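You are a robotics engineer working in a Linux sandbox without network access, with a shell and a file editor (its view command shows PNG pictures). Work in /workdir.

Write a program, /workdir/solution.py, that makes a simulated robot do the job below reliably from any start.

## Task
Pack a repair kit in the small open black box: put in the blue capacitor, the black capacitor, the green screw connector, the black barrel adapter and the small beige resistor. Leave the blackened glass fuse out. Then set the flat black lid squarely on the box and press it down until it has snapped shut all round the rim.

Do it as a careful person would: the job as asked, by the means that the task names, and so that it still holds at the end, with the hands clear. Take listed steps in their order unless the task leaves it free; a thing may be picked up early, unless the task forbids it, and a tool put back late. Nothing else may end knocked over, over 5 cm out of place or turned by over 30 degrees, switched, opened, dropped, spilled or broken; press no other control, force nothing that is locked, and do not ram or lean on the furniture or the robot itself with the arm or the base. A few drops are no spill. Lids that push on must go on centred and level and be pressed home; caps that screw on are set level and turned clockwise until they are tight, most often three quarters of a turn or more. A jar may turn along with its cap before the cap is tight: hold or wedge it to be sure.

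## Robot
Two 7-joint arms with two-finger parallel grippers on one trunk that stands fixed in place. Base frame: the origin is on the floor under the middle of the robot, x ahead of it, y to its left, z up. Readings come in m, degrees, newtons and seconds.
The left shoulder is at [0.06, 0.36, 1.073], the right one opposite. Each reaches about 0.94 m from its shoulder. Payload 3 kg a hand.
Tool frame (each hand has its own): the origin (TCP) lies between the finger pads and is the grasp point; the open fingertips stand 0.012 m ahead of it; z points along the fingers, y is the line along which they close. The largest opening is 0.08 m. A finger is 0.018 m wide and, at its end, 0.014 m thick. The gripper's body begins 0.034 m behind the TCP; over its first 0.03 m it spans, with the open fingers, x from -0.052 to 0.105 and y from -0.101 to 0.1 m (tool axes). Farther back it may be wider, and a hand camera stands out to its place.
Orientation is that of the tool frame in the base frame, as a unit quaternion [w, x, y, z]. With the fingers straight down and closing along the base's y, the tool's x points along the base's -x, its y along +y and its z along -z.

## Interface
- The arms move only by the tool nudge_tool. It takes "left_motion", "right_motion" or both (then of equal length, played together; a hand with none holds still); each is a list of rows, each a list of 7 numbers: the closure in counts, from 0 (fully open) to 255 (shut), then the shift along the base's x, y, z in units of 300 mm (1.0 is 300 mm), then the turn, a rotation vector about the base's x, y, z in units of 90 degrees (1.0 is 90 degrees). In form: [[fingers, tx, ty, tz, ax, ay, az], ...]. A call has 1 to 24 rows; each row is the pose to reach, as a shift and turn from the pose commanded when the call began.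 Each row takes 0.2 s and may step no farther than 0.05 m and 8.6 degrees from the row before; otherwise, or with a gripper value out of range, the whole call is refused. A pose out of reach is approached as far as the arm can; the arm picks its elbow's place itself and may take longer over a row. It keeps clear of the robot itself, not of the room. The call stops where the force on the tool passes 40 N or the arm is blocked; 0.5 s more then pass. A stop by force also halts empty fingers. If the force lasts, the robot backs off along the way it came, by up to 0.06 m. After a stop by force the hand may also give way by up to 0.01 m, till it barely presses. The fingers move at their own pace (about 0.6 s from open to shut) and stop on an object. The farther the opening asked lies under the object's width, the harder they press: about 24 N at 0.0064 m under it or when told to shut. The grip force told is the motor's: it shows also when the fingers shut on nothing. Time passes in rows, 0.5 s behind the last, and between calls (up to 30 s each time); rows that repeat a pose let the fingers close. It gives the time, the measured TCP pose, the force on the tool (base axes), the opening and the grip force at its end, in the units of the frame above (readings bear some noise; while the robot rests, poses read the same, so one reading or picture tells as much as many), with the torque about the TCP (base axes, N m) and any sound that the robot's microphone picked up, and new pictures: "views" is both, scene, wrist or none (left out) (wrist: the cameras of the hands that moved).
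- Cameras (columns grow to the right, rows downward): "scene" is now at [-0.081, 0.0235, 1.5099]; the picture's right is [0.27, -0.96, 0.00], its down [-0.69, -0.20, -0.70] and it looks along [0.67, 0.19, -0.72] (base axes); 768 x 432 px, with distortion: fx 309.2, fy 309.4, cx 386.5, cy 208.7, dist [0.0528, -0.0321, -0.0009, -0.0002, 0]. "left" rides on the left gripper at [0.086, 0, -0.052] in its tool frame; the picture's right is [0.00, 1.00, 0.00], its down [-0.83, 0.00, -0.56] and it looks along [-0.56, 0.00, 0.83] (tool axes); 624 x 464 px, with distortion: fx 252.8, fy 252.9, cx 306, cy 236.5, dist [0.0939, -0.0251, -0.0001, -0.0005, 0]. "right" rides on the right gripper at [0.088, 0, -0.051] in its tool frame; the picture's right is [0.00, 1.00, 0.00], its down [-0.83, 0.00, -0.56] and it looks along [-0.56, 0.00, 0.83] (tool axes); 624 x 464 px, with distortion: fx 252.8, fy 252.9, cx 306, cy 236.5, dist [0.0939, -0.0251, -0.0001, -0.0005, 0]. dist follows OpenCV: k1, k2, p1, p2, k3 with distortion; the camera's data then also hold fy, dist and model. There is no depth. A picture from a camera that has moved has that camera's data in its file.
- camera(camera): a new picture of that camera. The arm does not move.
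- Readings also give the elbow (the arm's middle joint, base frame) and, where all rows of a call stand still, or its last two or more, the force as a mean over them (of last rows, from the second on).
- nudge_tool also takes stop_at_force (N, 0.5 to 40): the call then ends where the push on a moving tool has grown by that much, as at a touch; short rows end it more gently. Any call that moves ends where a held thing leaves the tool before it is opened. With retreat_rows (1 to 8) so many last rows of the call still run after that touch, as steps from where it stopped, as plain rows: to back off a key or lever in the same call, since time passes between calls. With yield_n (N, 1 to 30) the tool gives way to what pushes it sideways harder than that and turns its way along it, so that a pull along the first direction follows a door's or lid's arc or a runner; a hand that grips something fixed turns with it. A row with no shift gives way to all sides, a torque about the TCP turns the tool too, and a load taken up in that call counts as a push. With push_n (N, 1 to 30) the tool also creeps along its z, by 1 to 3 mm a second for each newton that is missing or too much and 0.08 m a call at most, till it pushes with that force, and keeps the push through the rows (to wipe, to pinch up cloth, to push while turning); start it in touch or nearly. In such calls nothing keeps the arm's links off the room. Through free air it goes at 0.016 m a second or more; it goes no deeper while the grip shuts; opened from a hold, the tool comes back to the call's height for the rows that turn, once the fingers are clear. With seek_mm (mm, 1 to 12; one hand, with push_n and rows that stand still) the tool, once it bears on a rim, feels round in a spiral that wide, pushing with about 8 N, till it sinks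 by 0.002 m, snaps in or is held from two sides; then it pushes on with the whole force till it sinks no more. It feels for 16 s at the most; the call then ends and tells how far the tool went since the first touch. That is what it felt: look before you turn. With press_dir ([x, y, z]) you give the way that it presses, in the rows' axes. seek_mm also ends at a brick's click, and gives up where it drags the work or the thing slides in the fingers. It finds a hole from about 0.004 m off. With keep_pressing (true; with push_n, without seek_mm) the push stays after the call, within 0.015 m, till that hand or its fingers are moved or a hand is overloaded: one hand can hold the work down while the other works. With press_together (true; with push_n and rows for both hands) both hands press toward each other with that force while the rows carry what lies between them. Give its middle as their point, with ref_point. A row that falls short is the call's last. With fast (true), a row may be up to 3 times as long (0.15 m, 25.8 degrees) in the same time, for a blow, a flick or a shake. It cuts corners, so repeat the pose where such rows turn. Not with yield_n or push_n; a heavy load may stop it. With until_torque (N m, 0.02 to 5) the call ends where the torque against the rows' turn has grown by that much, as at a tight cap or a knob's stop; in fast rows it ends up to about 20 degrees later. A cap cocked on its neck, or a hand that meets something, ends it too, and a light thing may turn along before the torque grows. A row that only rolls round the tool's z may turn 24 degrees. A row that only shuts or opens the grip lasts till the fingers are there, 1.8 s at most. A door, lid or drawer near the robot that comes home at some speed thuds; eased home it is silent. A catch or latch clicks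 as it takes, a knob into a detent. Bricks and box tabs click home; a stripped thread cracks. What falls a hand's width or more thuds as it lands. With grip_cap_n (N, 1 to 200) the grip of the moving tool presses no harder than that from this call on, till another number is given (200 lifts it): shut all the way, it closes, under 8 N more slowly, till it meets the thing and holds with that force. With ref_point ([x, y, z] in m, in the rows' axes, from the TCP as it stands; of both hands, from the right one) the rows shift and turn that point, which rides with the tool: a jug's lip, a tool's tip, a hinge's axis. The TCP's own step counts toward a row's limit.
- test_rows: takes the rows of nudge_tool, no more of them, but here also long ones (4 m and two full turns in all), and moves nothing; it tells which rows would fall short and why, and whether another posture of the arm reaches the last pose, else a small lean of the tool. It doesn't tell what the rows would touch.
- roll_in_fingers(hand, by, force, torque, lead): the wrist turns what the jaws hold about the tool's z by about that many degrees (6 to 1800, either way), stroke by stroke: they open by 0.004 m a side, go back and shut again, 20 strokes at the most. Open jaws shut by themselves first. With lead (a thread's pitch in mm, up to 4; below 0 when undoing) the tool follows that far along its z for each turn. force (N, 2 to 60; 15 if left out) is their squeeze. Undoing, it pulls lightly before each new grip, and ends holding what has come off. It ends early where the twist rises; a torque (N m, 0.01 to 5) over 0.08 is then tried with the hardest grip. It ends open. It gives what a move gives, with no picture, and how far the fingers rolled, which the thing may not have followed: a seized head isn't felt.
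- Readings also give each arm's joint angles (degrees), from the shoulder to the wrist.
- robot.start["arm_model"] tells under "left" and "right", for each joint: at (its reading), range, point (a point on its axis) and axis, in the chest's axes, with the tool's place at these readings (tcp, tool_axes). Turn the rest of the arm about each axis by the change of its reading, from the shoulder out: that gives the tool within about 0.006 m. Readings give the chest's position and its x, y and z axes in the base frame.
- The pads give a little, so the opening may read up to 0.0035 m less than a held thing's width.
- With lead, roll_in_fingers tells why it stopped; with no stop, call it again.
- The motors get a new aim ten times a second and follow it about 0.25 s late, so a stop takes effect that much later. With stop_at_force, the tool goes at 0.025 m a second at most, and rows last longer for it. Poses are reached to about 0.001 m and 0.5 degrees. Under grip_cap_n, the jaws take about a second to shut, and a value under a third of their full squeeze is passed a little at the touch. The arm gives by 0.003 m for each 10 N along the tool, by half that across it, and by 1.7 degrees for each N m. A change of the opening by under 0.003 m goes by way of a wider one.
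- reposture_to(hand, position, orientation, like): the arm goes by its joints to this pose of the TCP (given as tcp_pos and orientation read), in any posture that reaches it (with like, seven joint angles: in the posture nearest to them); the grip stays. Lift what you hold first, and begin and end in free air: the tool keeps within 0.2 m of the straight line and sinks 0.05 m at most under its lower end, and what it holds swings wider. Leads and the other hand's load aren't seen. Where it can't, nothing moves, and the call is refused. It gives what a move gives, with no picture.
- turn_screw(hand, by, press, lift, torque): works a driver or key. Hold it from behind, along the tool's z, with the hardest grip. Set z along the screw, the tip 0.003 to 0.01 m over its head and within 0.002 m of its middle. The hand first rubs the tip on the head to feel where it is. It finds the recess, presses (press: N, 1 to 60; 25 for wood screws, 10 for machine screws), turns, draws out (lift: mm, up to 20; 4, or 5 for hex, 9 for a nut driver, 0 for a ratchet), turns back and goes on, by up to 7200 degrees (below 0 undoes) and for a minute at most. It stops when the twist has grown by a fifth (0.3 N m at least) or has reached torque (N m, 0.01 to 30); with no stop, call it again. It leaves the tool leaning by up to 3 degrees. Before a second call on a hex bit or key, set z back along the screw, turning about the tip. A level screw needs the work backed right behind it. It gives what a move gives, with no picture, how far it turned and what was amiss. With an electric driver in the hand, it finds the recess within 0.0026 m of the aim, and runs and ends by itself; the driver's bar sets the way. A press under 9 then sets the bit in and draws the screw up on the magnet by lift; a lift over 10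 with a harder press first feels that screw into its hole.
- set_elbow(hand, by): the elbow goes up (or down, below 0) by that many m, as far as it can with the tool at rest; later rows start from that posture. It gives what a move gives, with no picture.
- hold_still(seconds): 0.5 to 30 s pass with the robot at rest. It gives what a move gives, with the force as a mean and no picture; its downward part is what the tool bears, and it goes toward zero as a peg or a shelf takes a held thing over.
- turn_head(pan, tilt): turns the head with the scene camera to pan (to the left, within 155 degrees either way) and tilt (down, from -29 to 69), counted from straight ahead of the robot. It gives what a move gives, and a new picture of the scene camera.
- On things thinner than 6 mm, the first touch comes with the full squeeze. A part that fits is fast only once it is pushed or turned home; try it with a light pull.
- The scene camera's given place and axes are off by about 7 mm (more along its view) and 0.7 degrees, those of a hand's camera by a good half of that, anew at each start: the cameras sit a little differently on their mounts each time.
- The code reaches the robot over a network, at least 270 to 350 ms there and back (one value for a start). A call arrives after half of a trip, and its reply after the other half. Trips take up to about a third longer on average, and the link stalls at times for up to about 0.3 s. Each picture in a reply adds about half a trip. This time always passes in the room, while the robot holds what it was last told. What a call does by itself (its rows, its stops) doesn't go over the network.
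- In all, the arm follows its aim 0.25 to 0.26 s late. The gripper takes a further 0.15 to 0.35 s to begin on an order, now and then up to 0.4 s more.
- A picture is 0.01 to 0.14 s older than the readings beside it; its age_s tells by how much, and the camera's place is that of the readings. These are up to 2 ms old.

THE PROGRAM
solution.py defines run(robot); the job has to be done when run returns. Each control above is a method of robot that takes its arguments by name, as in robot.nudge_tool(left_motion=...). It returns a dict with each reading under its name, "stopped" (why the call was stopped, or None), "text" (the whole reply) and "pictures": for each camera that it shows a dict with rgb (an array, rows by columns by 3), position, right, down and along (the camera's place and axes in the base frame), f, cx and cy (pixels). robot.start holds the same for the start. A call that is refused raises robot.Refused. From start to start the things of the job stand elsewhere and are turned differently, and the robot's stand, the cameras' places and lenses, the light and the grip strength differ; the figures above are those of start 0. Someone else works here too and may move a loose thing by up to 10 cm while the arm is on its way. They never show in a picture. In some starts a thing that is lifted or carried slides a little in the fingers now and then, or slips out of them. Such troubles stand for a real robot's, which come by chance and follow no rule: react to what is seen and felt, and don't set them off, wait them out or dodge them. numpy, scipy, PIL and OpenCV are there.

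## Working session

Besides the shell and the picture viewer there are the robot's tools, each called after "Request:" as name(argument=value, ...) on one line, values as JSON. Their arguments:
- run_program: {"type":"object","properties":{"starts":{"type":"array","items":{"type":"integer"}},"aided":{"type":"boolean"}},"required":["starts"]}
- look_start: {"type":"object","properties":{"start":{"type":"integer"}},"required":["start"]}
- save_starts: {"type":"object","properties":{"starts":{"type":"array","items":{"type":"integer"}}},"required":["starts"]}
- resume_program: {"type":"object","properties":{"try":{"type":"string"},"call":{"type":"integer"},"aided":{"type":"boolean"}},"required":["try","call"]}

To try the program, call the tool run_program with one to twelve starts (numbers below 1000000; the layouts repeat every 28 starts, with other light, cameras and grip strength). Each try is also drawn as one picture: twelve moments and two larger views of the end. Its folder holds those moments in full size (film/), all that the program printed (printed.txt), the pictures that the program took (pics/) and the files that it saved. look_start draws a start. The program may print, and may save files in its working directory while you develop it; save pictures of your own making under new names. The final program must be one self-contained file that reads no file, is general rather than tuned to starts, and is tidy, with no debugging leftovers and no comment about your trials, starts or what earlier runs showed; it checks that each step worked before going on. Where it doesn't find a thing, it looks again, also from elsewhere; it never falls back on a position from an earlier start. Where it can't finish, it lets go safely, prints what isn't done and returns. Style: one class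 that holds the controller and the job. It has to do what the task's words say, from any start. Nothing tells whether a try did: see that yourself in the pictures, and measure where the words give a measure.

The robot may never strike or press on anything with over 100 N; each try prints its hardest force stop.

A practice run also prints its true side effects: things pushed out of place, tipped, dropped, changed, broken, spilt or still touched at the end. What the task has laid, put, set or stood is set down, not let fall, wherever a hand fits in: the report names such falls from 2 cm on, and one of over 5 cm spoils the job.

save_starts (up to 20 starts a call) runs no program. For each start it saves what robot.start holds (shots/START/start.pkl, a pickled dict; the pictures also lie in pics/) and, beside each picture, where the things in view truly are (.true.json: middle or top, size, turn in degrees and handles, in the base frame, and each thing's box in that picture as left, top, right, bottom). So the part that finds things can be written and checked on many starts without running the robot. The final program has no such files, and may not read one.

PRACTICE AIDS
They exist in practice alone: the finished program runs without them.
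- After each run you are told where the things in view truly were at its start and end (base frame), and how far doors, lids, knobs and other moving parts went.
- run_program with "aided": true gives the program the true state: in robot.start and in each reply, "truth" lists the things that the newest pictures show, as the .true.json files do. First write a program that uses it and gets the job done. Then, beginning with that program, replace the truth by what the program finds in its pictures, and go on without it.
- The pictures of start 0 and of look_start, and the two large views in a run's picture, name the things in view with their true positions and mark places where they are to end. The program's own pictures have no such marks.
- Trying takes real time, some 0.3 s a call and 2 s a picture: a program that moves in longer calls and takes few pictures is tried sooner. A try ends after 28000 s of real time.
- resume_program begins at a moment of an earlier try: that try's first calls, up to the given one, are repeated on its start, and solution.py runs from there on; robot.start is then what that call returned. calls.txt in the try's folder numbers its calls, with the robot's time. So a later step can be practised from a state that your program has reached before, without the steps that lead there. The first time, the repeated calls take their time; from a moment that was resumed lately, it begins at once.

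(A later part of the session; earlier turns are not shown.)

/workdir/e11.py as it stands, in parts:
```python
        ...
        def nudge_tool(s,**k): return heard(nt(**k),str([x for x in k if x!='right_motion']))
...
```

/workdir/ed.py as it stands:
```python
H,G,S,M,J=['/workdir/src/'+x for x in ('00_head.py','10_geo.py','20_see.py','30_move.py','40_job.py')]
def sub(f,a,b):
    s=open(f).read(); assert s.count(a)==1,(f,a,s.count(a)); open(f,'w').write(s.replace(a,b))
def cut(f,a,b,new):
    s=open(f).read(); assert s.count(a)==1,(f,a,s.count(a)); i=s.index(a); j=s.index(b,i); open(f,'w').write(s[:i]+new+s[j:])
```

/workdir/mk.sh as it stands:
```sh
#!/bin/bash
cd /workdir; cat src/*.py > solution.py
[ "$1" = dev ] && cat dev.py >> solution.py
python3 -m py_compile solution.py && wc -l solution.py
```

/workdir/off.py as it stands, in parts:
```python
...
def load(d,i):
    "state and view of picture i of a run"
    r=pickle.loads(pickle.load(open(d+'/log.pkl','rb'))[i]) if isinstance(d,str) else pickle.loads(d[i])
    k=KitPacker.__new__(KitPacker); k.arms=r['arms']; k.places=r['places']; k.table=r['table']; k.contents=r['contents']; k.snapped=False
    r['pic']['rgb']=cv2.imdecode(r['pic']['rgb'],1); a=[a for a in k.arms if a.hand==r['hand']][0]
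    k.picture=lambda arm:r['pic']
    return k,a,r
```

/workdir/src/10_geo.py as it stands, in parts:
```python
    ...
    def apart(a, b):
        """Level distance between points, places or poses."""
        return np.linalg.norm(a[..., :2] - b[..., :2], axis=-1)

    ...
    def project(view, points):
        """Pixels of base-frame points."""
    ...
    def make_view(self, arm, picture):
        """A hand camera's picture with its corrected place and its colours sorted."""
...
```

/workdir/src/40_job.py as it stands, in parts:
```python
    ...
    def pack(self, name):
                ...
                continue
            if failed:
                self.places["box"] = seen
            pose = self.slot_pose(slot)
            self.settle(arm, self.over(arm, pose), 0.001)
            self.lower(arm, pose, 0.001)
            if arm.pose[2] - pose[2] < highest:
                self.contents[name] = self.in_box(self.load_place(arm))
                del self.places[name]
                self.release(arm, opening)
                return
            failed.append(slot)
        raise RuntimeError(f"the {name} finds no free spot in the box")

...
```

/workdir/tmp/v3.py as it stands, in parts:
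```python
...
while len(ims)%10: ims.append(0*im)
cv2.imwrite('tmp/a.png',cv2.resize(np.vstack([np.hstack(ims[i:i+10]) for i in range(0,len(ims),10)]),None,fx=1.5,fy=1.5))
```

```bash
cd /workdir && cat > lastbox.py <<'E'
from off import *
ims=[]
for d in sys.argv[1:]:
    L=pickle.load(open(d+'/log.pkl','rb')); got=0
    for i in range(len(L)-1,-1,-1):
        k,a,r=load(L,i); v=k.make_view(a,r['pic']); p=k.places['box']
        if k.apart(v.eye,p)<0.03:
            x,y=np.int32(k.project(v,p[:3])); im=np.pad(r['pic']['rgb'][...,::-1],((120,120),(120,120),(0,0)))[y:y+240,x:x+240]
            im=cv2.resize((255*(im/255.)**0.6).astype(np.uint8),(400,400),interpolation=cv2.INTER_CUBIC); cv2.putText(im,d[5:]+' %d'%i,(2,14),0,0.5,(0,255,255)); ims.append(im); break
n=min(len(ims),4)
while len(ims)%n: ims.append(0*im)
cv2.imwrite('tmp/a.png',np.vstack([np.hstack(ims[i:i+n]) for i in range(0,len(ims),n)]))
E
python3 lastbox.py runs/030_*; python3 - <<'E'
from off import *
for d in sorted(glob.glob('runs/030_*')):
    L=pickle.load(open(d+'/log.pkl','rb')); last={}
    for i in range(len(L)):
        r=pickle.loads(L[i])
        for t in r['truth'] or []:
            if t['name'] in('capacitor','screw connector','barrel adapter','small resistor'):
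                key=(t['name'][:9],round(t['centre'][2],3),t['tilt'])
                if key not in last: last[key]=i
    print(d,last)
E
```

```text
runs/030_start14 {('capacitor', 0.748, 90): 0, ('screw con', 0.745, 0): 0, ('barrel ad', 0.746, 90): 0, ('small res', 0.744, 0): 0, ('capacitor', 0.756, 180): 8, ('capacitor', 0.752, 90): 23, ('screw con', 0.788, 0): 45, ('screw con', 0.749, 0): 46, ('barrel ad', 0.747, 90): 48, ('barrel ad', 0.791, 97): 52, ('barrel ad', 0.751, 90): 53, ('small res', 0.791, 3): 59, ('small res', 0.751, 17): 60}
runs/030_start25 {('capacitor', 0.748, 90): 0, ('screw con', 0.745, 0): 0, ('barrel ad', 0.746, 90): 0, ('small res', 0.744, 0): 0, ('capacitor', 0.781, 90): 8, ('capacitor', 0.781, 89): 51, ('capacitor', 0.792, 92): 51, ('capacitor', 0.752, 90): 52, ('screw con', 0.749, 180): 54, ('barrel ad', 0.76, 51): 87, ('capacitor', 0.748, 89): 120, ('barrel ad', 0.76, 53): 127, ('small res', 0.788, 2): 130, ('small res', 0.748, 90): 131, ('capacitor', 0.792, 89): 134, ('barrel ad', 0.76, 54): 135}
runs/030_start8 {('capacitor', 0.748, 90): 0, ('screw con', 0.745, 0): 0, ('barrel ad', 0.746, 90): 0, ('small res', 0.744, 0): 0, ('capacitor', 0.752, 90): 8, ('capacitor', 0.752, 0): 23, ('screw con', 0.789, 0): 42, ('screw con', 0.749, 90): 43, ('barrel ad', 0.751, 90): 45, ('small res', 0.748, 90): 72}
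```

View /workdir/tmp/a.png

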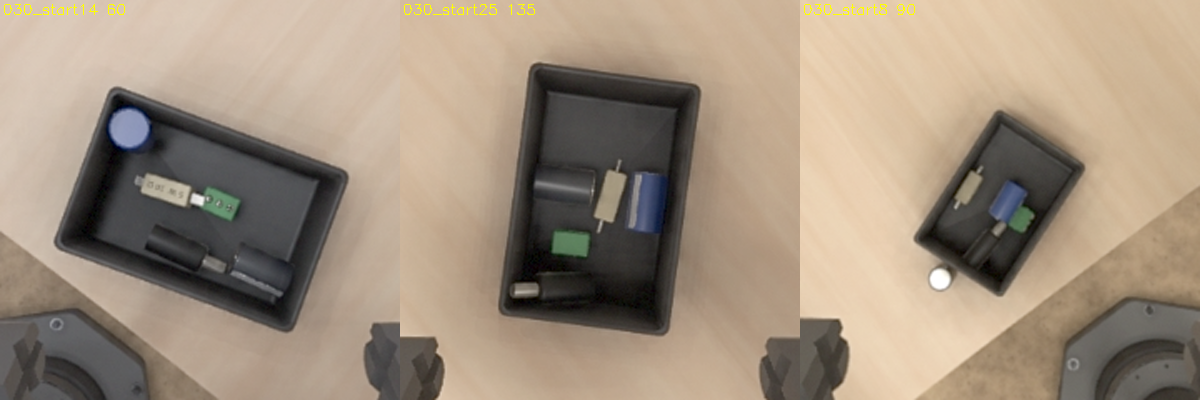

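```bash
cd /workdir && python3 - <<'E'
from ed import *
sub(J,'''            else:
                del self.places[name]
        self.box_ready = True''','''            else:
                print(f"The {name} is nowhere on the table, so it is taken to be in the box.")
                del self.places[name]
        self.box_ready = True''')
E
grep -v "scan\|pose_for" runs/028_start63/trace.txt | tail -8 | cut -c1-150; tail -24 runs/028_start63/calls.txt | tr '\n' ';'
cat > solution.py <<'E'
import numpy as np
def run(robot):
    r=robot.start; print(r['text'][:600])
    h='right' if r['right_gripper_width']<0.03 else 'left'
    r=robot.nudge_tool(**{h+'_motion':[[255,0,0,0.002*i/0.3,0,0,0] for i in range(1,21)]+[[255,0,0,0.04/0.3,0,0,0]]*3},views='both')
    print(r[h+'_tcp_pos'],r[h+'_ft_force'],[(t['name'],t['centre'],t['tilt']) for t in r['truth'] if 'box' in t['name']])
    r=robot.nudge_tool(**{h+'_motion':[[255,0,0,-0.002*i/0.3,0,0,0] for i in range(1,23)]},stop_at_force=4)
    r=robot.nudge_tool(**{h+'_motion':[[100,0,0,0,0,0,0]]})
    r=robot.nudge_tool(**{h+'_motion':[[100,0,0,0.02*i/0.3,0,0,0] for i in range(1,6)]})
E
```

```text
248   call [] stopped in row 8 (right hand): the force 3 [0.727, -0.1191, 0.7562, 0.1146, 0.1146, 0.0001] [-1.0, 0.1, 0.8] 0.0355
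250 took lid 0.0229 [-0.7189, 0.5831, -0.2]
253 lid in hand [1.7099, 0.0206, 0.3394] [0.0066, 0.517, -0.0296]
265   call [] stopped in row 9 (right hand): the force 3 [0.6491, 0.0684, 0.7916, 64.5202, -0.7288, 0.0818] [0.8, -0.3, -0.5] 0.0229
269   call ['heard: snap'] stopped in row 14 (right hand): the forc 24 [0.6505, 0.0686, 0.7902, 64.5208, -0.6677, -0.0151] [0.2, 0.0, 1.8] 0.0229
269 release right lid [0.6505, 0.0686, 0.7902, 64.5208, -0.6677, -0.0151]
278   call [] stopped in row 14 (right hand): the forc 16 [0.6875, 0.113, 0.7894, 64.5818, 0.0612, -0.0969] [0.7, 0.7, 0.1] 0.0003
285   call [] stopped in row 15 (right hand): the forc 16 [0.6604, 0.126, 0.7894, 64.4236, -0.3161, 0.0717] [-0.5, 0.4, 0.9] 0.0003
109 245.3 s nudge_tool;110 247.8 s nudge_tool;111 248.9 s nudge_tool;112 250.4 s nudge_tool;113 252.1 s nudge_tool;114 253.1 s nudge_tool;115 253.5 s camera;116 258.6 s nudge_tool;117 259.0 s camera;118 261.3 s nudge_tool;119 262.4 s nudge_tool;120 265.1 s nudge_tool;121 268.6 s nudge_tool;122 270.4 s nudge_tool;123 271.7 s nudge_tool;124 273.1 s nudge_tool;125 274.2 s nudge_tool;126 277.9 s nudge_tool;127 279.2 s nudge_tool;128 280.4 s nudge_tool;129 281.6 s nudge_tool;130 285.4 s nudge_tool;131 287.1 s nudge_tool;132 292.6 s nudge_tool;
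```

Request:
resume_program(try="028_start63", call=121, aided=true)

```text
start 63: the program ran to its end; ended at 278 s after 4 calls; force stops 1, the hardest at 40 N; side effects: none; picture: runs/031_start63/film.png
truly, at the start (base frame, m): capacitor middle [0.7, 0.187, 0.748], turned 0.0 degrees; project box middle [0.804, 0.011, 0.756], turned -115.0 degrees; capacitor middle [0.79, 0.188, 0.748], turned 0.0 degrees; screw connector middle [0.706, -0.03, 0.745], turned -178.0 degrees; barrel adapter middle [0.66, -0.038, 0.746], turned 0.0 degrees; small resistor middle [0.921, 0.259, 0.744], turned 166.0 degrees; project box lid middle [0.75, -0.12, 0.744], turned 0.0 degrees; microfibre cloth middle [0.761, 0.521, 0.743]; blackened fuse middle [0.88, -0.03, 0.743], turned 0.0 degrees
truly, at the end (base frame, m): capacitor middle [0.64, 0.096, 0.752], turned -25.0 degrees; project box middle [0.659, 0.089, 0.756], turned -117.0 degrees; capacitor middle [0.674, 0.079, 0.752], turned 155.0 degrees; screw connector middle [0.657, 0.086, 0.749], turned 154.0 degrees; barrel adapter middle [0.665, 0.106, 0.754], turned -23.0 degrees; small resistor middle [0.644, 0.068, 0.748], turned 65.0 degrees; project box lid middle [0.659, 0.089, 0.778], turned 65.0 degrees; blackened fuse middle [0.88, -0.03, 0.743], turned 0.0 degrees; microfibre cloth middle [0.761, 0.521, 0.743]
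clock: 263.3
left_tcp_pos: [0.4977, 0.3788, 0.9824]
left_orientation: [0.0, 0.786, 0.618, 0.004]
left_ft_force: [-0.2, 0.1, 0.4]
left_ft_torque: [-0.01, 0.03, -0.03]
left_gripper_width: 0.0798
left_grip_force: 0.0
left_joint angles: [-5.2, -11.6, 2.8, 146.1, 0.5, 45.1, -106.5]
left_elbow: [0.0766, 0.3554, 1.3985]
right_tcp_pos: [0.6501, 0.0685, 0.7904]
right_orientation: [0.007, -0.538, 0.843, 0.0]
right_ft_force: [-0.3, 0.8, 3.0]
right_ft_torque: [-0.14, 0.05, 0.03]
right_gripper_width: 0.0228
right_grip_force: 43.4
right_joint angles: [11.9, 59.1, 32.5, 78.5, -35.7, 51.9, -11.5]
right_elbow:
[0.649, 0.0675, 0.8294] [0.2, 0.3, -0.2] [('project box', [0.659, 0.089, 0.795], 0), ('project box lid', [0.659, 0.089, 0.817], 0)]
```

```bash
cd /workdir && ./mk.sh; awk 'length>110' solution.py | wc -l;  awk 'length>120{print FILENAME": "FNR": "length}' solution.py; python3 -m pyflakes solution.py 2>&1 | head; python3 -m pycodestyle --max-line-length=120 solution.py 2>&1 | head
```

```text
1138 solution.py
7
python3.13: No module named pyflakes
python3.13: No module named pycodestyle
```

```bash
cd /workdir && tail -6 runs/031_start63/calls.txt; ls runs/031_start63; grep -n -i "stop" runs/031_start63/printed.txt | head; cat solution.py | sed -n 1,72p
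```

```text
120 259.6 s nudge_tool
121 263.3 s nudge_tool
122 268.8 s nudge_tool
123 274.4 s nudge_tool
124 275.8 s nudge_tool
125 277.6 s nudge_tool
calls.txt
film
film.png
pics
printed.txt
solution.py
"""Pack the repair kit into the project box and snap the lid shut."""

from contextlib import suppress
from itertools import product
from types import SimpleNamespace as Record

import cv2
import numpy as np
from scipy import ndimage
from scipy.optimize import linear_sum_assignment
from scipy.spatial.transform import Rotation


class KitPacker:
    """Finds the things with the hand cameras, packs the box and closes it.

    Lengths are in metres and angles in degrees. A pose is [x, y, z, yaw, pitch, roll]; at zero
    angles the fingers point down and the camera is on the robot's side. A thing's place is
    [x, y, z, yaw], with pitch and roll if it leans: z is its underside, and its own x runs along it.
    A step that fails raises RuntimeError; what is held is then put back and the step begun anew.
    """

    # The parts in the order of packing, each with the spot in the box (x, y, yaw) that suits it.
    PARTS = {"blue capacitor": (-0.003, 0.02, 0), "black capacitor": (-0.003, -0.02, 0),
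             "screw connector": (-0.004, 0.0, 90), "barrel adapter": (0.022, 0.0, 0),
             "resistor": (-0.027, 0.0, 0)}
    # Given in mm. size: length, width and height of the body; ends: the length with tabs or a tip;
    # span: the length that these may take, whichever way round the thing lies.
    SHAPES = {name: Record(colour=colour, size=np.array(size) / 1000, ends=ends / 1000, span=span / 1000,
                           round=name.endswith(("capacitor", "adapter", "fuse")))
              for name, colour, size, ends, span in (
                  ("blue capacitor", "blue", (25, 15.5, 15.5), 25, 25),
                  ("black capacitor", "black", (25, 15.5, 15.5), 25, 25),
                  ("screw connector", "green", (16, 10, 11), 16, 16),
                  ("barrel adapter", "black", (26, 12.7, 12.7), 36, 46),
                  ("resistor", "beige", (22, 9, 9), 34, 34),
                  ("fuse", "black", (24, 6, 6), 34, 34),
                  ("box", None, (99.4, 67.4, 33), 100, 100),
                  ("lid", None, (99.4, 67.4, 4.2), 100, 100))}
    # How bright the black parts are in blue light, against the wood.
    SHADES = {"black capacitor": 0.38, "barrel adapter": 0.19, "fuse": 0.48}
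    WALL, FLOOR = 0.0025, 0.004
    KNOB = Record(x=-0.025, size=(0.018, 0.023), top=0.009)

    UP = np.array([0.0, 0.0, 1.0])
    RISE = np.array([0.0, 0.0, 1.0, 0.0, 0.0, 0.0])
    FINGERS_DOWN = np.diag([-1.0, 1.0, -1.0])
    OPEN, TIP = 0.08, 0.012
    # Corners of a pad as its camera sees them: tool axes, y counted from the pad's face.
    PAD = np.array([[9, 9.5, 9], [9, -1.1, 8.8], [-4, 0.5, 11.5], [-9, 0.8, 10.5], [-9, 0.7, -0.6],
                    [-9, 0.5, -5.9], [-9, 8.6, -6.3], [9, 9.7, -5.6]]) / 1000
    # Tool z and the finger's thickness there.
    FINGER = ((0.012, 0.014), (0.003, 0.0152), (-0.006, 0.0165), (-0.011, 0.0185),
              (-0.016, 0.0213), (-0.025, 0.025), (-0.034, 0.029))
    # The work space begins this far ahead; things are worked on within these distances of a shoulder.
    NEAREST, REACH, RANGES = 0.47, 0.875, {"box": 0.768, "lid": 0.798}
    # Camera places for searching: x, y to the hand's own side, and height over the table.
    VIEWPOINTS = ((0.72, 0.14, 0.33), (0.80, 0.03, 0.27), (0.58, 0.03, 0.3), (0.60, 0.28, 0.3),
                  (0.88, 0.25, 0.3))
    ATTEMPTS, TIME_ALLOWED = 5, 1200

    def __init__(self, robot):
        self.robot, start = robot, robot.start
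        self.clock, self.deadline = start["clock"], start["clock"] + self.TIME_ALLOWED
        self.table = None
        self.places = {}    # where each thing was last seen on the table
        self.contents = {}  # places of the packed parts, in the box's frame
        self.missed = []    # poses at which a grip has failed
        self.fallen = None  # the lid's load record, while it may lie on the box unfastened
        self.troubled = self.box_ready = self.snapped = False
        self.arms = []
        for hand, side in (("right", -1), ("left", 1)):
```

```bash
cd /workdir && cat > solution.py <<'E'
import numpy as np
def run(robot):
    r=robot.start; print(r['stopped']); h='right'
    for rows,k in (([[255,0,0,0.002*i/0.3,0,0,0] for i in range(1,21)],{}),([[255,0,0,-0.002*i/0.3,0,0,0] for i in range(1,23)],dict(stop_at_force=4)),([[100,0,0,0,0,0,0]],{}),([[100,0,0,0.02*i/0.3,0,0,0] for i in range(1,6)],{})):
        r=robot.nudge_tool(right_motion=rows,**k); print(r['stopped'],r[h+'_tcp_pos'],r[h+'_ft_force'])
E
```

```text
(no output)
```

Request:
resume_program(try="028_start63", call=121)

```text
start 63: the program ran to its end; ended at 277 s after 4 calls; force stops 0; side effects: none; picture: runs/032_start63/film.png
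truly, at the start (base frame, m): capacitor middle [0.7, 0.187, 0.748], turned 0.0 degrees; project box middle [0.804, 0.011, 0.756], turned -115.0 degrees; capacitor middle [0.79, 0.188, 0.748], turned 0.0 degrees; screw connector middle [0.706, -0.03, 0.745], turned -178.0 degrees; barrel adapter middle [0.66, -0.038, 0.746], turned 0.0 degrees; small resistor middle [0.921, 0.259, 0.744], turned 166.0 degrees; project box lid middle [0.75, -0.12, 0.744], turned 0.0 degrees; microfibre cloth middle [0.761, 0.521, 0.743]; blackened fuse middle [0.88, -0.03, 0.743], turned 0.0 degrees
truly, at the end (base frame, m): project box middle [0.659, 0.089, 0.756], turned -117.0 degrees; project box lid middle [0.659, 0.089, 0.778], turned 65.0 degrees; blackened fuse middle [0.88, -0.03, 0.743], turned 0.0 degrees; microfibre cloth middle [0.761, 0.521, 0.743]
stopped in row 14 (right hand): the force on the tool changed by as much as was asked; the commanded pose now lies on the row's line, as far along as the tool got
None [0.6491, 0.0677, 0.8294] [-0.6, -0.2, -0.6]
stopped in row 22 (right hand): the force on the tool changed by as much as was asked; the commanded pose now lies on the row's line, as far along as the tool got [0.6485, 0.0681, 0.7906] [-0.1, -0.8, -0.9]
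None [0.6485, 0.068, 0.7906] [0.5, -0.8, -0.1]
None [0.6477, 0.0666, 0.8916] [0.4, -0.9, -0.9]
```

```bash
cd /workdir && ./mk.sh; grep -h "stop" runs/028_start63/trace.txt | sed -n '$p' | cut -c1-100; grep -h "snap" runs/02[568]*/trace.txt | cut -c1-150 | awk '{print $5,$6,$7,$8,$9,$10,$11,$12,$13}' | sort | uniq -c
```

```text
1138 solution.py
285   call [] stopped in row 15 (right hand): the forc 16 [0.6604, 0.126, 0.7894, 64.4236, -0.3161, 
      1 stopped in row 11 (right hand): the forc 24
      2 stopped in row 12 (right hand): the forc 24
      4 stopped in row 13 (right hand): the forc 24
      4 stopped in row 14 (right hand): the forc 24
      8 stopped in row 15 (right hand): the forc 24
      7 stopped in row 16 (right hand): the forc 24
      1 stopped in row 17 (right hand): the forc 24
```

```bash
cd /workdir && ./mk.sh && wc -l solution.py && ls && cat solution.py | sed -n 1,420p
```

```text
1138 solution.py
1138 solution.py
__pycache__
base.py
cal1.py
cal2.py
cal3.py
cam.py
cov.py
crop.py
d1.py
d2.py
d3.py
d3b.py
d4.py
d5.py
dev.py
dev_drop.py
dev_fall.py
dev_res.py
dev_roll.py
ds.py
dump.py
e1.py
e10.py
e11.py
e2.py
e3.py
e4.py
e5.py
e6.py
e7.py
e8.py
e9.py
ed.py
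lastbox.py
mk.sh
mont.py
off.py
p1.py
p2.py
p3.py
p4.py
p5.py
p6.py
pics
q6.py
runs
sheet.py
shots
solution.py
src
src_015
src_017
src_v1
start0
tmp
tr.sh
truth.py
"""Pack the repair kit into the project box and snap the lid shut."""

from contextlib import suppress
from itertools import product
from types import SimpleNamespace as Record

import cv2
import numpy as np
from scipy import ndimage
from scipy.optimize import linear_sum_assignment
from scipy.spatial.transform import Rotation


class KitPacker:
    """Finds the things with the hand cameras, packs the box and closes it.

    Lengths are in metres and angles in degrees. A pose is [x, y, z, yaw, pitch, roll]; at zero
    angles the fingers point down and the camera is on the robot's side. A thing's place is
    [x, y, z, yaw], with pitch and roll if it leans: z is its underside, and its own x runs along it.
    A step that fails raises RuntimeError; what is held is then put back and the step begun anew.
    """

    # The parts in the order of packing, each with the spot in the box (x, y, yaw) that suits it.
    PARTS = {"blue capacitor": (-0.003, 0.02, 0), "black capacitor": (-0.003, -0.02, 0),
             "screw connector": (-0.004, 0.0, 90), "barrel adapter": (0.022, 0.0, 0),
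             "resistor": (-0.027, 0.0, 0)}
    # Given in mm. size: length, width and height of the body; ends: the length with tabs or a tip;
    # span: the length that these may take, whichever way round the thing lies.
    SHAPES = {name: Record(colour=colour, size=np.array(size) / 1000, ends=ends / 1000, span=span / 1000,
                           round=name.endswith(("capacitor", "adapter", "fuse")))
              for name, colour, size, ends, span in (
                  ("blue capacitor", "blue", (25, 15.5, 15.5), 25, 25),
                  ("black capacitor", "black", (25, 15.5, 15.5), 25, 25),
                  ("screw connector", "green", (16, 10, 11), 16, 16),
                  ("barrel adapter", "black", (26, 12.7, 12.7), 36, 46),
                  ("resistor", "beige", (22, 9, 9), 34, 34),
                  ("fuse", "black", (24, 6, 6), 34, 34),
                  ("box", None, (99.4, 67.4, 33), 100, 100),
                  ("lid", None, (99.4, 67.4, 4.2), 100, 100))}
    # How bright the black parts are in blue light, against the wood.
    SHADES = {"black capacitor": 0.38, "barrel adapter": 0.19, "fuse": 0.48}
    WALL, FLOOR = 0.0025, 0.004
    KNOB = Record(x=-0.025, size=(0.018, 0.023), top=0.009)

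    UP = np.array([0.0, 0.0, 1.0])
    RISE = np.array([0.0, 0.0, 1.0, 0.0, 0.0, 0.0])
    FINGERS_DOWN = np.diag([-1.0, 1.0, -1.0])
    OPEN, TIP = 0.08, 0.012
    # Corners of a pad as its camera sees them: tool axes, y counted from the pad's face.
    PAD = np.array([[9, 9.5, 9], [9, -1.1, 8.8], [-4, 0.5, 11.5], [-9, 0.8, 10.5], [-9, 0.7, -0.6],
                    [-9, 0.5, -5.9], [-9, 8.6, -6.3], [9, 9.7, -5.6]]) / 1000
    # Tool z and the finger's thickness there.
    FINGER = ((0.012, 0.014), (0.003, 0.0152), (-0.006, 0.0165), (-0.011, 0.0185),
              (-0.016, 0.0213), (-0.025, 0.025), (-0.034, 0.029))
    # The work space begins this far ahead; things are worked on within these distances of a shoulder.
    NEAREST, REACH, RANGES = 0.47, 0.875, {"box": 0.768, "lid": 0.798}
    # Camera places for searching: x, y to the hand's own side, and height over the table.
    VIEWPOINTS = ((0.72, 0.14, 0.33), (0.80, 0.03, 0.27), (0.58, 0.03, 0.3), (0.60, 0.28, 0.3),
                  (0.88, 0.25, 0.3))
    ATTEMPTS, TIME_ALLOWED = 5, 1200

    def __init__(self, robot):
        self.robot, start = robot, robot.start
        self.clock, self.deadline = start["clock"], start["clock"] + self.TIME_ALLOWED
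        self.table = None
        self.places = {}    # where each thing was last seen on the table
        self.contents = {}  # places of the packed parts, in the box's frame
        self.missed = []    # poses at which a grip has failed
        self.fallen = None  # the lid's load record, while it may lie on the box unfastened
        self.troubled = self.box_ready = self.snapped = False
        self.arms = []
        for hand, side in (("right", -1), ("left", 1)):
            joint = np.dot(start["arm_model"][hand]["point"][0], start["chest axes"])
            self.arms.append(Record(hand=hand, side=side, shoulder=start["chest position"] + joint,
                                    rest=list(start[f"{hand}_joint angles"]),
                                    closure=0, load=None, parked=False))
        self.note(start)
        for arm in self.arms:
            picture, tool = start["pictures"][arm.hand], self.tool_axes(arm.pose)
            arm.axes = arm.given_axes = tool.T @ self.camera_axes(picture)
            arm.eye = arm.given_eye = (picture["position"] - arm.pose[:3]) @ tool

    # ------------------------------------------------------------------ geometry

    @staticmethod
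    def turn(yaw, pitch=0.0, roll=0.0):
        """Rotation matrix from degrees about z, then the new y, then the new x."""
        angles = np.stack(np.broadcast_arrays(yaw, pitch, roll), axis=-1)
        return Rotation.from_euler("ZYX", angles, degrees=True).as_matrix()

    @staticmethod
    def wrap(angle, period=360):
        """The equivalent angle nearest to zero."""
        return (angle + period / 2) % period - period / 2

    @staticmethod
    def apart(a, b):
        """Level distance between points, places or poses."""
        return np.linalg.norm(a[..., :2] - b[..., :2], axis=-1)

    @staticmethod
    def cuboid(xs, ys, zs):
        """All combinations of the given coordinates, as points."""
        return np.stack(np.meshgrid(xs, ys, zs, indexing="ij"), -1).reshape(-1, 3).astype(float)

    def tool_axes(self, pose):
        """The tool's axes at one pose or many, as the columns of a rotation matrix."""
        return self.turn(*pose[..., 3:].T) @ self.FINGERS_DOWN

    def pose_of(self, position, tool):
        """The pose with this position and these tool axes."""
        return np.r_[position, Rotation.from_matrix(tool @ self.FINGERS_DOWN).as_euler("ZYX", degrees=True)]

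    def placed(self, points, place):
        """Points of a thing's own frame in the base frame."""
        return points @ self.turn(*place[3:]).T + place[:3]

    def body(self, name):
        """Points that span a thing's body, in its own frame."""
        shape = self.SHAPES[name]
        length, width, height = shape.size
        if not shape.round:
            return self.cuboid((-length / 2, length / 2), (-width / 2, width / 2), (0, height))
        return np.array([[x, np.cos(a) * width / 2, (1 + np.sin(a)) * height / 2]
                         for x in (-length / 2, length / 2) for a in np.radians(range(0, 360, 30))])

    def bulk(self, name):
        """Points all through the room that a thing may take, in its own frame."""
        shape = self.SHAPES[name]
        xs, ys = (np.linspace(-size / 2, size / 2, 2 + int(size / 0.007))
                  for size in (shape.span, shape.size[1]))
        return self.cuboid(xs, ys, (0, shape.size[2]))

    def fingers(self, opening):
        """Points all through each of the two fingers, in the tool frame."""
        one = np.vstack([self.cuboid(np.linspace(-0.009, 0.009, 4),
                                     opening / 2 + np.linspace(0, thickness, 4), [z])
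                         for z, thickness in self.FINGER])
        return np.array([one, one * [1, -1, 1]])

    def clearance(self, points, places, but=None):
        """How far a set of points, or each of many sets, keeps from the things at some places."""
        least = np.full(points.shape[:-2], 0.1)
        for name in places.keys() - {but}:
            shape, place = self.SHAPES[name], places[name]
            own = np.abs((points - place[:3]) @ self.turn(*place[3:]))
            beyond = own - [shape.span / 2, shape.size[1] / 2, shape.size[2]]
            least = np.minimum(least, beyond.max(-1).min(-1))
        return least

    def strain(self, arm, pose):
        """How far a pose lies beyond an arm's reach, and beyond the range that its wrist turns."""
        x, y, z = np.einsum("...i,...ij->j...", arm.shoulder - pose[..., :3], self.tool_axes(pose))
        stretch = np.hypot(np.hypot(x, y) - 0.088, z + 0.207) - 0.7194
        return stretch, np.abs(self.wrap(np.degrees(np.arctan2(y, x)) + 45 * arm.side)) - 150

    @staticmethod
    def bearing(arm, point):
        """The direction from an arm's shoulder to a point."""
        x, y = point[:2] - arm.shoulder[:2]
        return np.degrees(np.arctan2(y, x))

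    def wound(self, arm, pose):
        """The same pose with its yaw counted within the range that the wrist turns."""
        middle = self.bearing(arm, pose) - 45 * arm.side
        return np.r_[pose[:3], middle + self.wrap(pose[3] - middle), pose[4:]]

    # ------------------------------------------------------------------ pictures

    @staticmethod
    def camera_axes(picture):
        """A picture's right, down and viewing direction as a rotation matrix."""
        axes = np.array([picture["right"], picture["down"], picture["along"]]).T
        return Rotation.from_matrix(axes).as_matrix()

    @staticmethod
    def project(view, points):
        """Pixels of base-frame points."""
        q = (points - view.eye) @ view.axes
        n = q[..., :2] / np.maximum(q[..., 2:], 1e-3)
        k1, k2, p1, p2, k3 = view.dist
        r2 = np.minimum((n * n).sum(-1, keepdims=True), 2.6)
        n = (n * (1 + r2 * (k1 + r2 * (k2 + r2 * k3)) + 2 * (n @ [p2, p1])[..., None])
             + r2 * [p2, p1])
        return n * view.lens.diagonal()[:2] + view.lens[:2, 2]

    @staticmethod
    def unproject(view, pixels, z):
        """Points at height z that the pixels show."""
        flat = np.asarray(pixels, float).reshape(-1, 1, 2)
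        n = cv2.undistortPoints(flat, view.lens, view.dist)[:, 0]
        rays = np.c_[n, np.ones(len(n))] @ view.axes.T
        return view.eye + rays * ((z - view.eye[2]) / np.minimum(rays[:, 2:], -1e-3))

    @staticmethod
    def sample(image, pixels, outside=0.0):
        """Values of a picture at fractional pixels."""
        return ndimage.map_coordinates(image.astype(np.float32, copy=False),
                                       np.moveaxis(pixels[..., ::-1], -1, 0), order=1, cval=outside)

    @staticmethod
    def outline(view, points, spacing, phase=0.5):
        """Points along the outline of a convex body as a view sees it, and their directions."""
        q = (points - view.eye) @ view.axes
        flat = q[:, :2] / np.maximum(q[:, 2:], 1e-3)
        ring = points[cv2.convexHull(flat.astype(np.float32), returnPoints=False)[:, 0]]
        spots, ways = [], []
        for a, b in zip(ring, np.roll(ring, -1, 0)):
            length = np.linalg.norm(b - a)
            count = max(1, round(length / spacing))
            spots.append(a + np.outer((np.arange(count) + phase) / count, b - a))
            ways.append(np.tile((b - a) / length, (count, 1)))
        return np.vstack(spots), np.vstack(ways)

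    def silhouette(self, view, points, grow=0):
        """Mask of the pixels that a convex body covers, grown by some pixels."""
        mask = np.zeros(view.grey.shape, np.uint8)
        if ((points - view.eye) @ view.axes[:, 2]).min() > 0.005:
            ring = self.project(view, self.outline(view, points, 0.004, 0.0)[0])
            ring = np.round(np.clip(ring, -2000, 2000) * 16).astype(np.int32)
            cv2.fillPoly(mask, [ring], 1, shift=4)
            if grow:
                cv2.polylines(mask, [ring], True, 1, 2 * grow, shift=4)
        return mask > 0

    def make_view(self, arm, picture):
        """A hand camera's picture with its corrected place and its colours sorted."""
        tool = self.camera_axes(picture) @ arm.given_axes.T
        tcp = picture["position"] - tool @ arm.given_eye
        colours = cv2.GaussianBlur(picture["rgb"].astype(np.float32), (0, 0), 0.7)
        view = Record(tool=tool, tcp=tcp, eye=tcp + tool @ arm.eye, axes=tool @ arm.axes,
                      dist=np.array(picture["dist"]), grey=colours.mean(2),
                      lens=np.array([[picture["f"], 0, picture["cx"]],
                                     [0, picture["fy"], picture["cy"]], [0, 0, 1]]))
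        view.hidden = np.ones(view.grey.shape, bool)
        view.hidden[2:int(picture["cy"] + 0.77 * picture["fy"]), 2:-2] = False
        for finger in self.fingers(arm.width - 0.002):
            view.hidden |= self.silhouette(view, finger * [1.2, 1, 1] @ tool.T + tcp, 4)
        self.sort_colours(view, colours)
        return view

    @staticmethod
    def sort_colours(view, colours):
        """Mark the wood, and the colours of the things as they differ from the wood."""
        slopes = np.diff(np.log(cv2.GaussianBlur(colours, (0, 0), 0.7) + 8), axis=2)
        warm = (slopes.max(2) < -0.04) & ~view.hidden
        if warm.mean() < 0.02:
            raise RuntimeError("the table is not in view")
        view.bright = np.percentile(view.grey[warm], 70)
        usual = np.median(slopes[warm & (view.grey > 0.55 * view.bright)], axis=0)
        tint = slopes[..., 0] - slopes[..., 1] * usual[0] / usual[1]
        view.wood = (warm & (view.grey > 0.4 * view.bright) & (np.abs(tint) < 0.05)
                     & (np.abs(slopes.sum(2) / usual.sum() - 1) < 0.5))
        weight = view.wood + np.float32(1e-3)
        light = (cv2.blur(weight * np.where(view.wood, view.grey, view.bright), (61, 61))
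                 / cv2.blur(weight, (61, 61)))
        red, green, blue = np.moveaxis(colours, 2, 0) / light
        view.masks = {"blue": (blue - red > 0.05) & (blue > 1.25 * green),
                      "green": (green - red > 0.02) & (tint > 0.15)}
        plain = ~ndimage.binary_dilation(view.masks["blue"] | view.masks["green"], iterations=3)
        view.masks["beige"] = (tint > 0.055) & (green > 0.35) & plain
        view.masks["black"] = (view.grey < 0.45 * light) & plain
        view.contrast = {"blue": -red, "green": 3 * (green - red * np.exp(usual[0])),
                         "beige": 6 * tint, "black": 0.75 * blue - 1.25 * red}
        view.shade = blue / np.exp(usual @ [1 / 3, 2 / 3])

    def edges(self, view, points, reach, spacing, above):
        """Look across a dark body's expected outline, above some height, for its edge.

        Gives the outline points that are in plain view, their outward directions in the
        picture, the edge pixels, and which of those are true edges.
        """
        spots, ways = self.outline(view, points, spacing)
        at = self.project(view, spots)
        along = self.project(view, spots + 1e-4 * ways) - at
        out = along[:, ::-1] * [1, -1] / (np.linalg.norm(along, axis=1, keepdims=True) + 1e-12)
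        clear = (self.sample(view.hidden, np.array([at, at + 3 * out]), 1.0).sum(0) == 0) & (spots[:, 2] > above)
        spots, at, out = spots[clear], at[clear], out[clear]
        steps = np.arange(-reach - 2.5, reach + 2.6, 0.5)
        line = self.sample(view.grey, at[:, None] + steps[:, None] * out[:, None], np.nan)
        rise = np.nan_to_num(line[:, 6:-4] - line[:, 4:-6])
        leaves_dark = line[:, :-10] < 0.6 * line[:, 10:]
        peak = np.argmax(rise * leaves_dark, 1).clip(1, rise.shape[1] - 2)
        rows = np.arange(len(at))
        a, b, c = rise[rows, peak - 1], rise[rows, peak], rise[rows, peak + 1]
        shift = steps[peak + 5] + 0.25 * np.clip((a - c) / np.minimum(a - 2 * b + c, -1e-6), -2, 2)
        found = at + shift[:, None] * out
        true = (leaves_dark[rows, peak] & (line[rows, peak + 10] > 0.33 * view.bright)
                & (self.sample(view.hidden, found, 1.0) == 0))
        return spots, out, found, true

    def align(self, view, bodies, pivot, freedom, reaches, spacing=0.002, above=0.0):
        """Move dark convex bodies as one until their outlines lie on the edges seen.

        freedom: how far the shift (m) and the turn about the pivot (rad) may be expected to go.
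        reaches: how many pixels to search in each round. Gives the turn, the shift and, for
        each visible outline point, whether it lies on an edge.
        """
        def moved(points, x):
            return (points - pivot) @ Rotation.from_rotvec(x[3:]).as_matrix().T + pivot + x[:3]

        freedom = np.maximum(freedom, 1e-7)
        x = np.zeros(6)
        for reach in reaches:
            seen = [self.edges(view, moved(body, x), reach, spacing, above) for body in bodies]
            spots, out, found, true = (np.concatenate(column) for column in zip(*seen))
            spots = (spots - pivot - x[:3]) @ Rotation.from_rotvec(x[3:]).as_matrix() + pivot
            gap, *nudged = (((self.project(view, moved(spots, x + nudge)) - found) * out).sum(1)
                            for nudge in 1e-6 * np.eye(7, 6, -1))
            slope = (np.array(nudged) - gap).T * 1e6 * freedom
            step = np.zeros(6)
            for _ in range(8):
                weight = 2 * true / (1 + ((gap + slope @ step) / (0.25 * reach)) ** 2)
                step = -np.linalg.solve(slope.T * weight @ slope + np.eye(6),
                                        slope.T * weight @ gap + x / freedom)
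            x = x + step * freedom
        hits = true & (np.abs(gap + slope @ step) < 1.3)
        return Rotation.from_rotvec(x[3:]).as_matrix(), x[:3], hits

    # ------------------------------------------------------------------ recognising

    def calibrate(self, arm, views):
        """Correct a camera's mount from where it sees the open pads; tell whether that worked."""
        view = Record(**vars(views[-1]))
        view.grey = np.max([v.grey for v in views], axis=0)
        view.hidden = np.zeros_like(view.hidden)
        pad = self.PAD + [0, arm.width / 2, 0]
        pads = [pad * [1, side, 1] @ view.tool.T + view.tcp for side in (1, -1)]
        turn, shift, hits = self.align(view, pads, view.eye, [0.005] * 3 + [0.004] * 3,
                                       (24, 16, 10, 6, 3, 2, 2), 0.0005)
        if hits.mean() < 0.75:
            return False
        arm.eye = (view.eye - shift @ turn - view.tcp) @ view.tool
        arm.axes = view.tool.T @ turn.T @ view.axes
        return True

    def estimate_table(self, views):
        """The height at which two views of the table agree best."""
        middle = np.mean([v.eye + 0.45 * v.axes[:, 2] for v in views], axis=0)
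        span = np.arange(-0.2, 0.2, 0.004)
        grid = self.cuboid(middle[0] + span, middle[1] + span, [0])
        logs = [np.log(v.grey + 20) for v in views]
        details = [np.where(v.hidden, 0, cv2.GaussianBlur(log, (0, 0), 2.5) - cv2.blur(log, (31, 31)))
                   for v, log in zip(views, logs)]

        def agreement(z):
            a, b = (self.sample(d, self.project(v, grid + z * self.UP)) for v, d in zip(views, details))
            return a @ b / (np.linalg.norm(a) * np.linalg.norm(b) + 1e-6)

        return max(min(v.tcp[2] for v in views) - np.arange(0.08, 0.45, 0.003), key=agreement)

    def bare(self, view, name, place):
        """The share of bare wood where a view should show a thing."""
        shown = self.silhouette(view, self.placed(self.body(name), place))
        shown = ndimage.binary_erosion(shown, iterations=2) & ~view.hidden
        return view.wood[shown].sum() / max(shown.sum(), 1)

    def fit_slab(self, view, name, place, least):
        """Fit the box or the lid to the edges near a place: the place, and the share that fits.

        At least this share of the outline counts as due. The foot of the box is lost in shadow.
        """
        corners = self.placed(self.body(name), place)
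        above = place[2] + (0.012 if name == "box" else -0.01)
        turn, shift, hits = self.align(view, [corners], corners.mean(0), [0.01, 0.01, 0.0003, 0, 0, 0.1],
                                       (16, 8, 4, 2), above=above)
        fitted = place[:4] + [*shift[:2], 0, np.degrees(np.arctan2(turn[1, 0], turn[0, 0]))]
        due = max(len(hits), least * (self.outline(view, corners, 0.002)[0][:, 2] > above).sum())
        return fitted, hits.sum() / due * (self.bare(view, name, fitted) < 0.04)

    def guess_slab(self, view, name, level, least):
        """Up to three places at some level where a dark patch is shaped like the box or the lid."""
        length, width, height = self.SHAPES[name].size
        cell, radius = 0.004, 1.3 * (view.eye[2] - self.table)
        span = np.arange(-radius, radius, cell)
        grid = self.cuboid(view.eye[0] + span, view.eye[1] + span, [level + 0.8 * height])
        signs = np.where(view.hidden, 0, view.masks["black"] * 1.0 - view.wood)
        plan = self.sample(signs, self.project(view, grid)).reshape(len(span), -1)
        patch = self.cuboid(*[np.arange(-18, 19) * cell] * 2, [0])
        yaws, scores = np.arange(0, 180, 6), []
        for yaw in yaws:
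            beyond = (np.abs(patch @ self.turn(yaw))[:, :2] - [length / 2, width / 2]).max(1)
            kernel = np.select([beyond < 0, beyond < 0.009], [1.0, -1.0]).reshape(37, 37)
            scores.append(cv2.filter2D(plan, -1, kernel / np.abs(kernel).sum(),
                                       borderType=cv2.BORDER_CONSTANT).ravel())
        best, turned = np.max(scores, 0), yaws[np.argmax(scores, 0)]
        for _ in range(3):
            k = best.argmax()
            if best[k] > least:
                yield np.r_[grid[k, :2], level, turned[k]]
            best[self.apart(grid, grid[k]) < 0.06] = 0

    def find_slab(self, view, name):
        """The best match for the box or the lid on the table: its place, and the share that fits."""
        if name in self.places:
            place, share = self.fit_slab(view, name, self.places[name], 0.35)
            if share > 0.72:
                return place, share
        fits = [self.fit_slab(view, name, guess, 0.85) for guess in self.guess_slab(view, name, self.table, 0.4)]
        return max(fits, key=lambda fit: fit[1], default=(None, 0.0))

    def fit_fallen_lid(self, view):
        """The place of a lid that lies beside the box, leans against it or lies on its rim."""
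        box, height = self.places["box"], self.SHAPES["box"].size[2]
        view = Record(**vars(view))
        view.hidden = view.hidden | self.silhouette(view, self.placed(self.body("box"), box), 2)
        fits = [(15, box + [0, 0, height, 0])]
        for rise, lean in ((0, 0), (height, 0), (0.6 * height, 0.4)):
            for guess in self.guess_slab(view, "lid", self.table + rise, 0.1):
                hinge = np.cross(self.UP, guess[:3] - box[:3]) / max(self.apart(guess, box), 1e-6)
                axes = Rotation.from_rotvec(lean * hinge).as_matrix() @ self.turn(guess[3])
                turn, shift, hits = self.align(view, [self.body("lid") @ axes.T + guess[:3]], guess[:3],
                                               [0.01, 0.01, 0.005 * lean, 0.4 * lean, 0.4 * lean, 0.1],
                                               (16, 12, 8, 6, 4, 2, 2))
                place = self.pose_of(guess[:3] + shift, turn @ axes @ self.FINGERS_DOWN)
                hover = abs(self.placed(self.body("lid"), place)[:, 2].min() - self.table) if lean else 0
                if self.apart(place, box) < 0.2 and self.bare(view, "lid", place) < 0.05:
                    fits.append((hits.sum() - 0.5 * (~hits).sum() - 15 * lean - 2000 * hover, place))
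        return max(fits, key=lambda fit: fit[0])[1]
```

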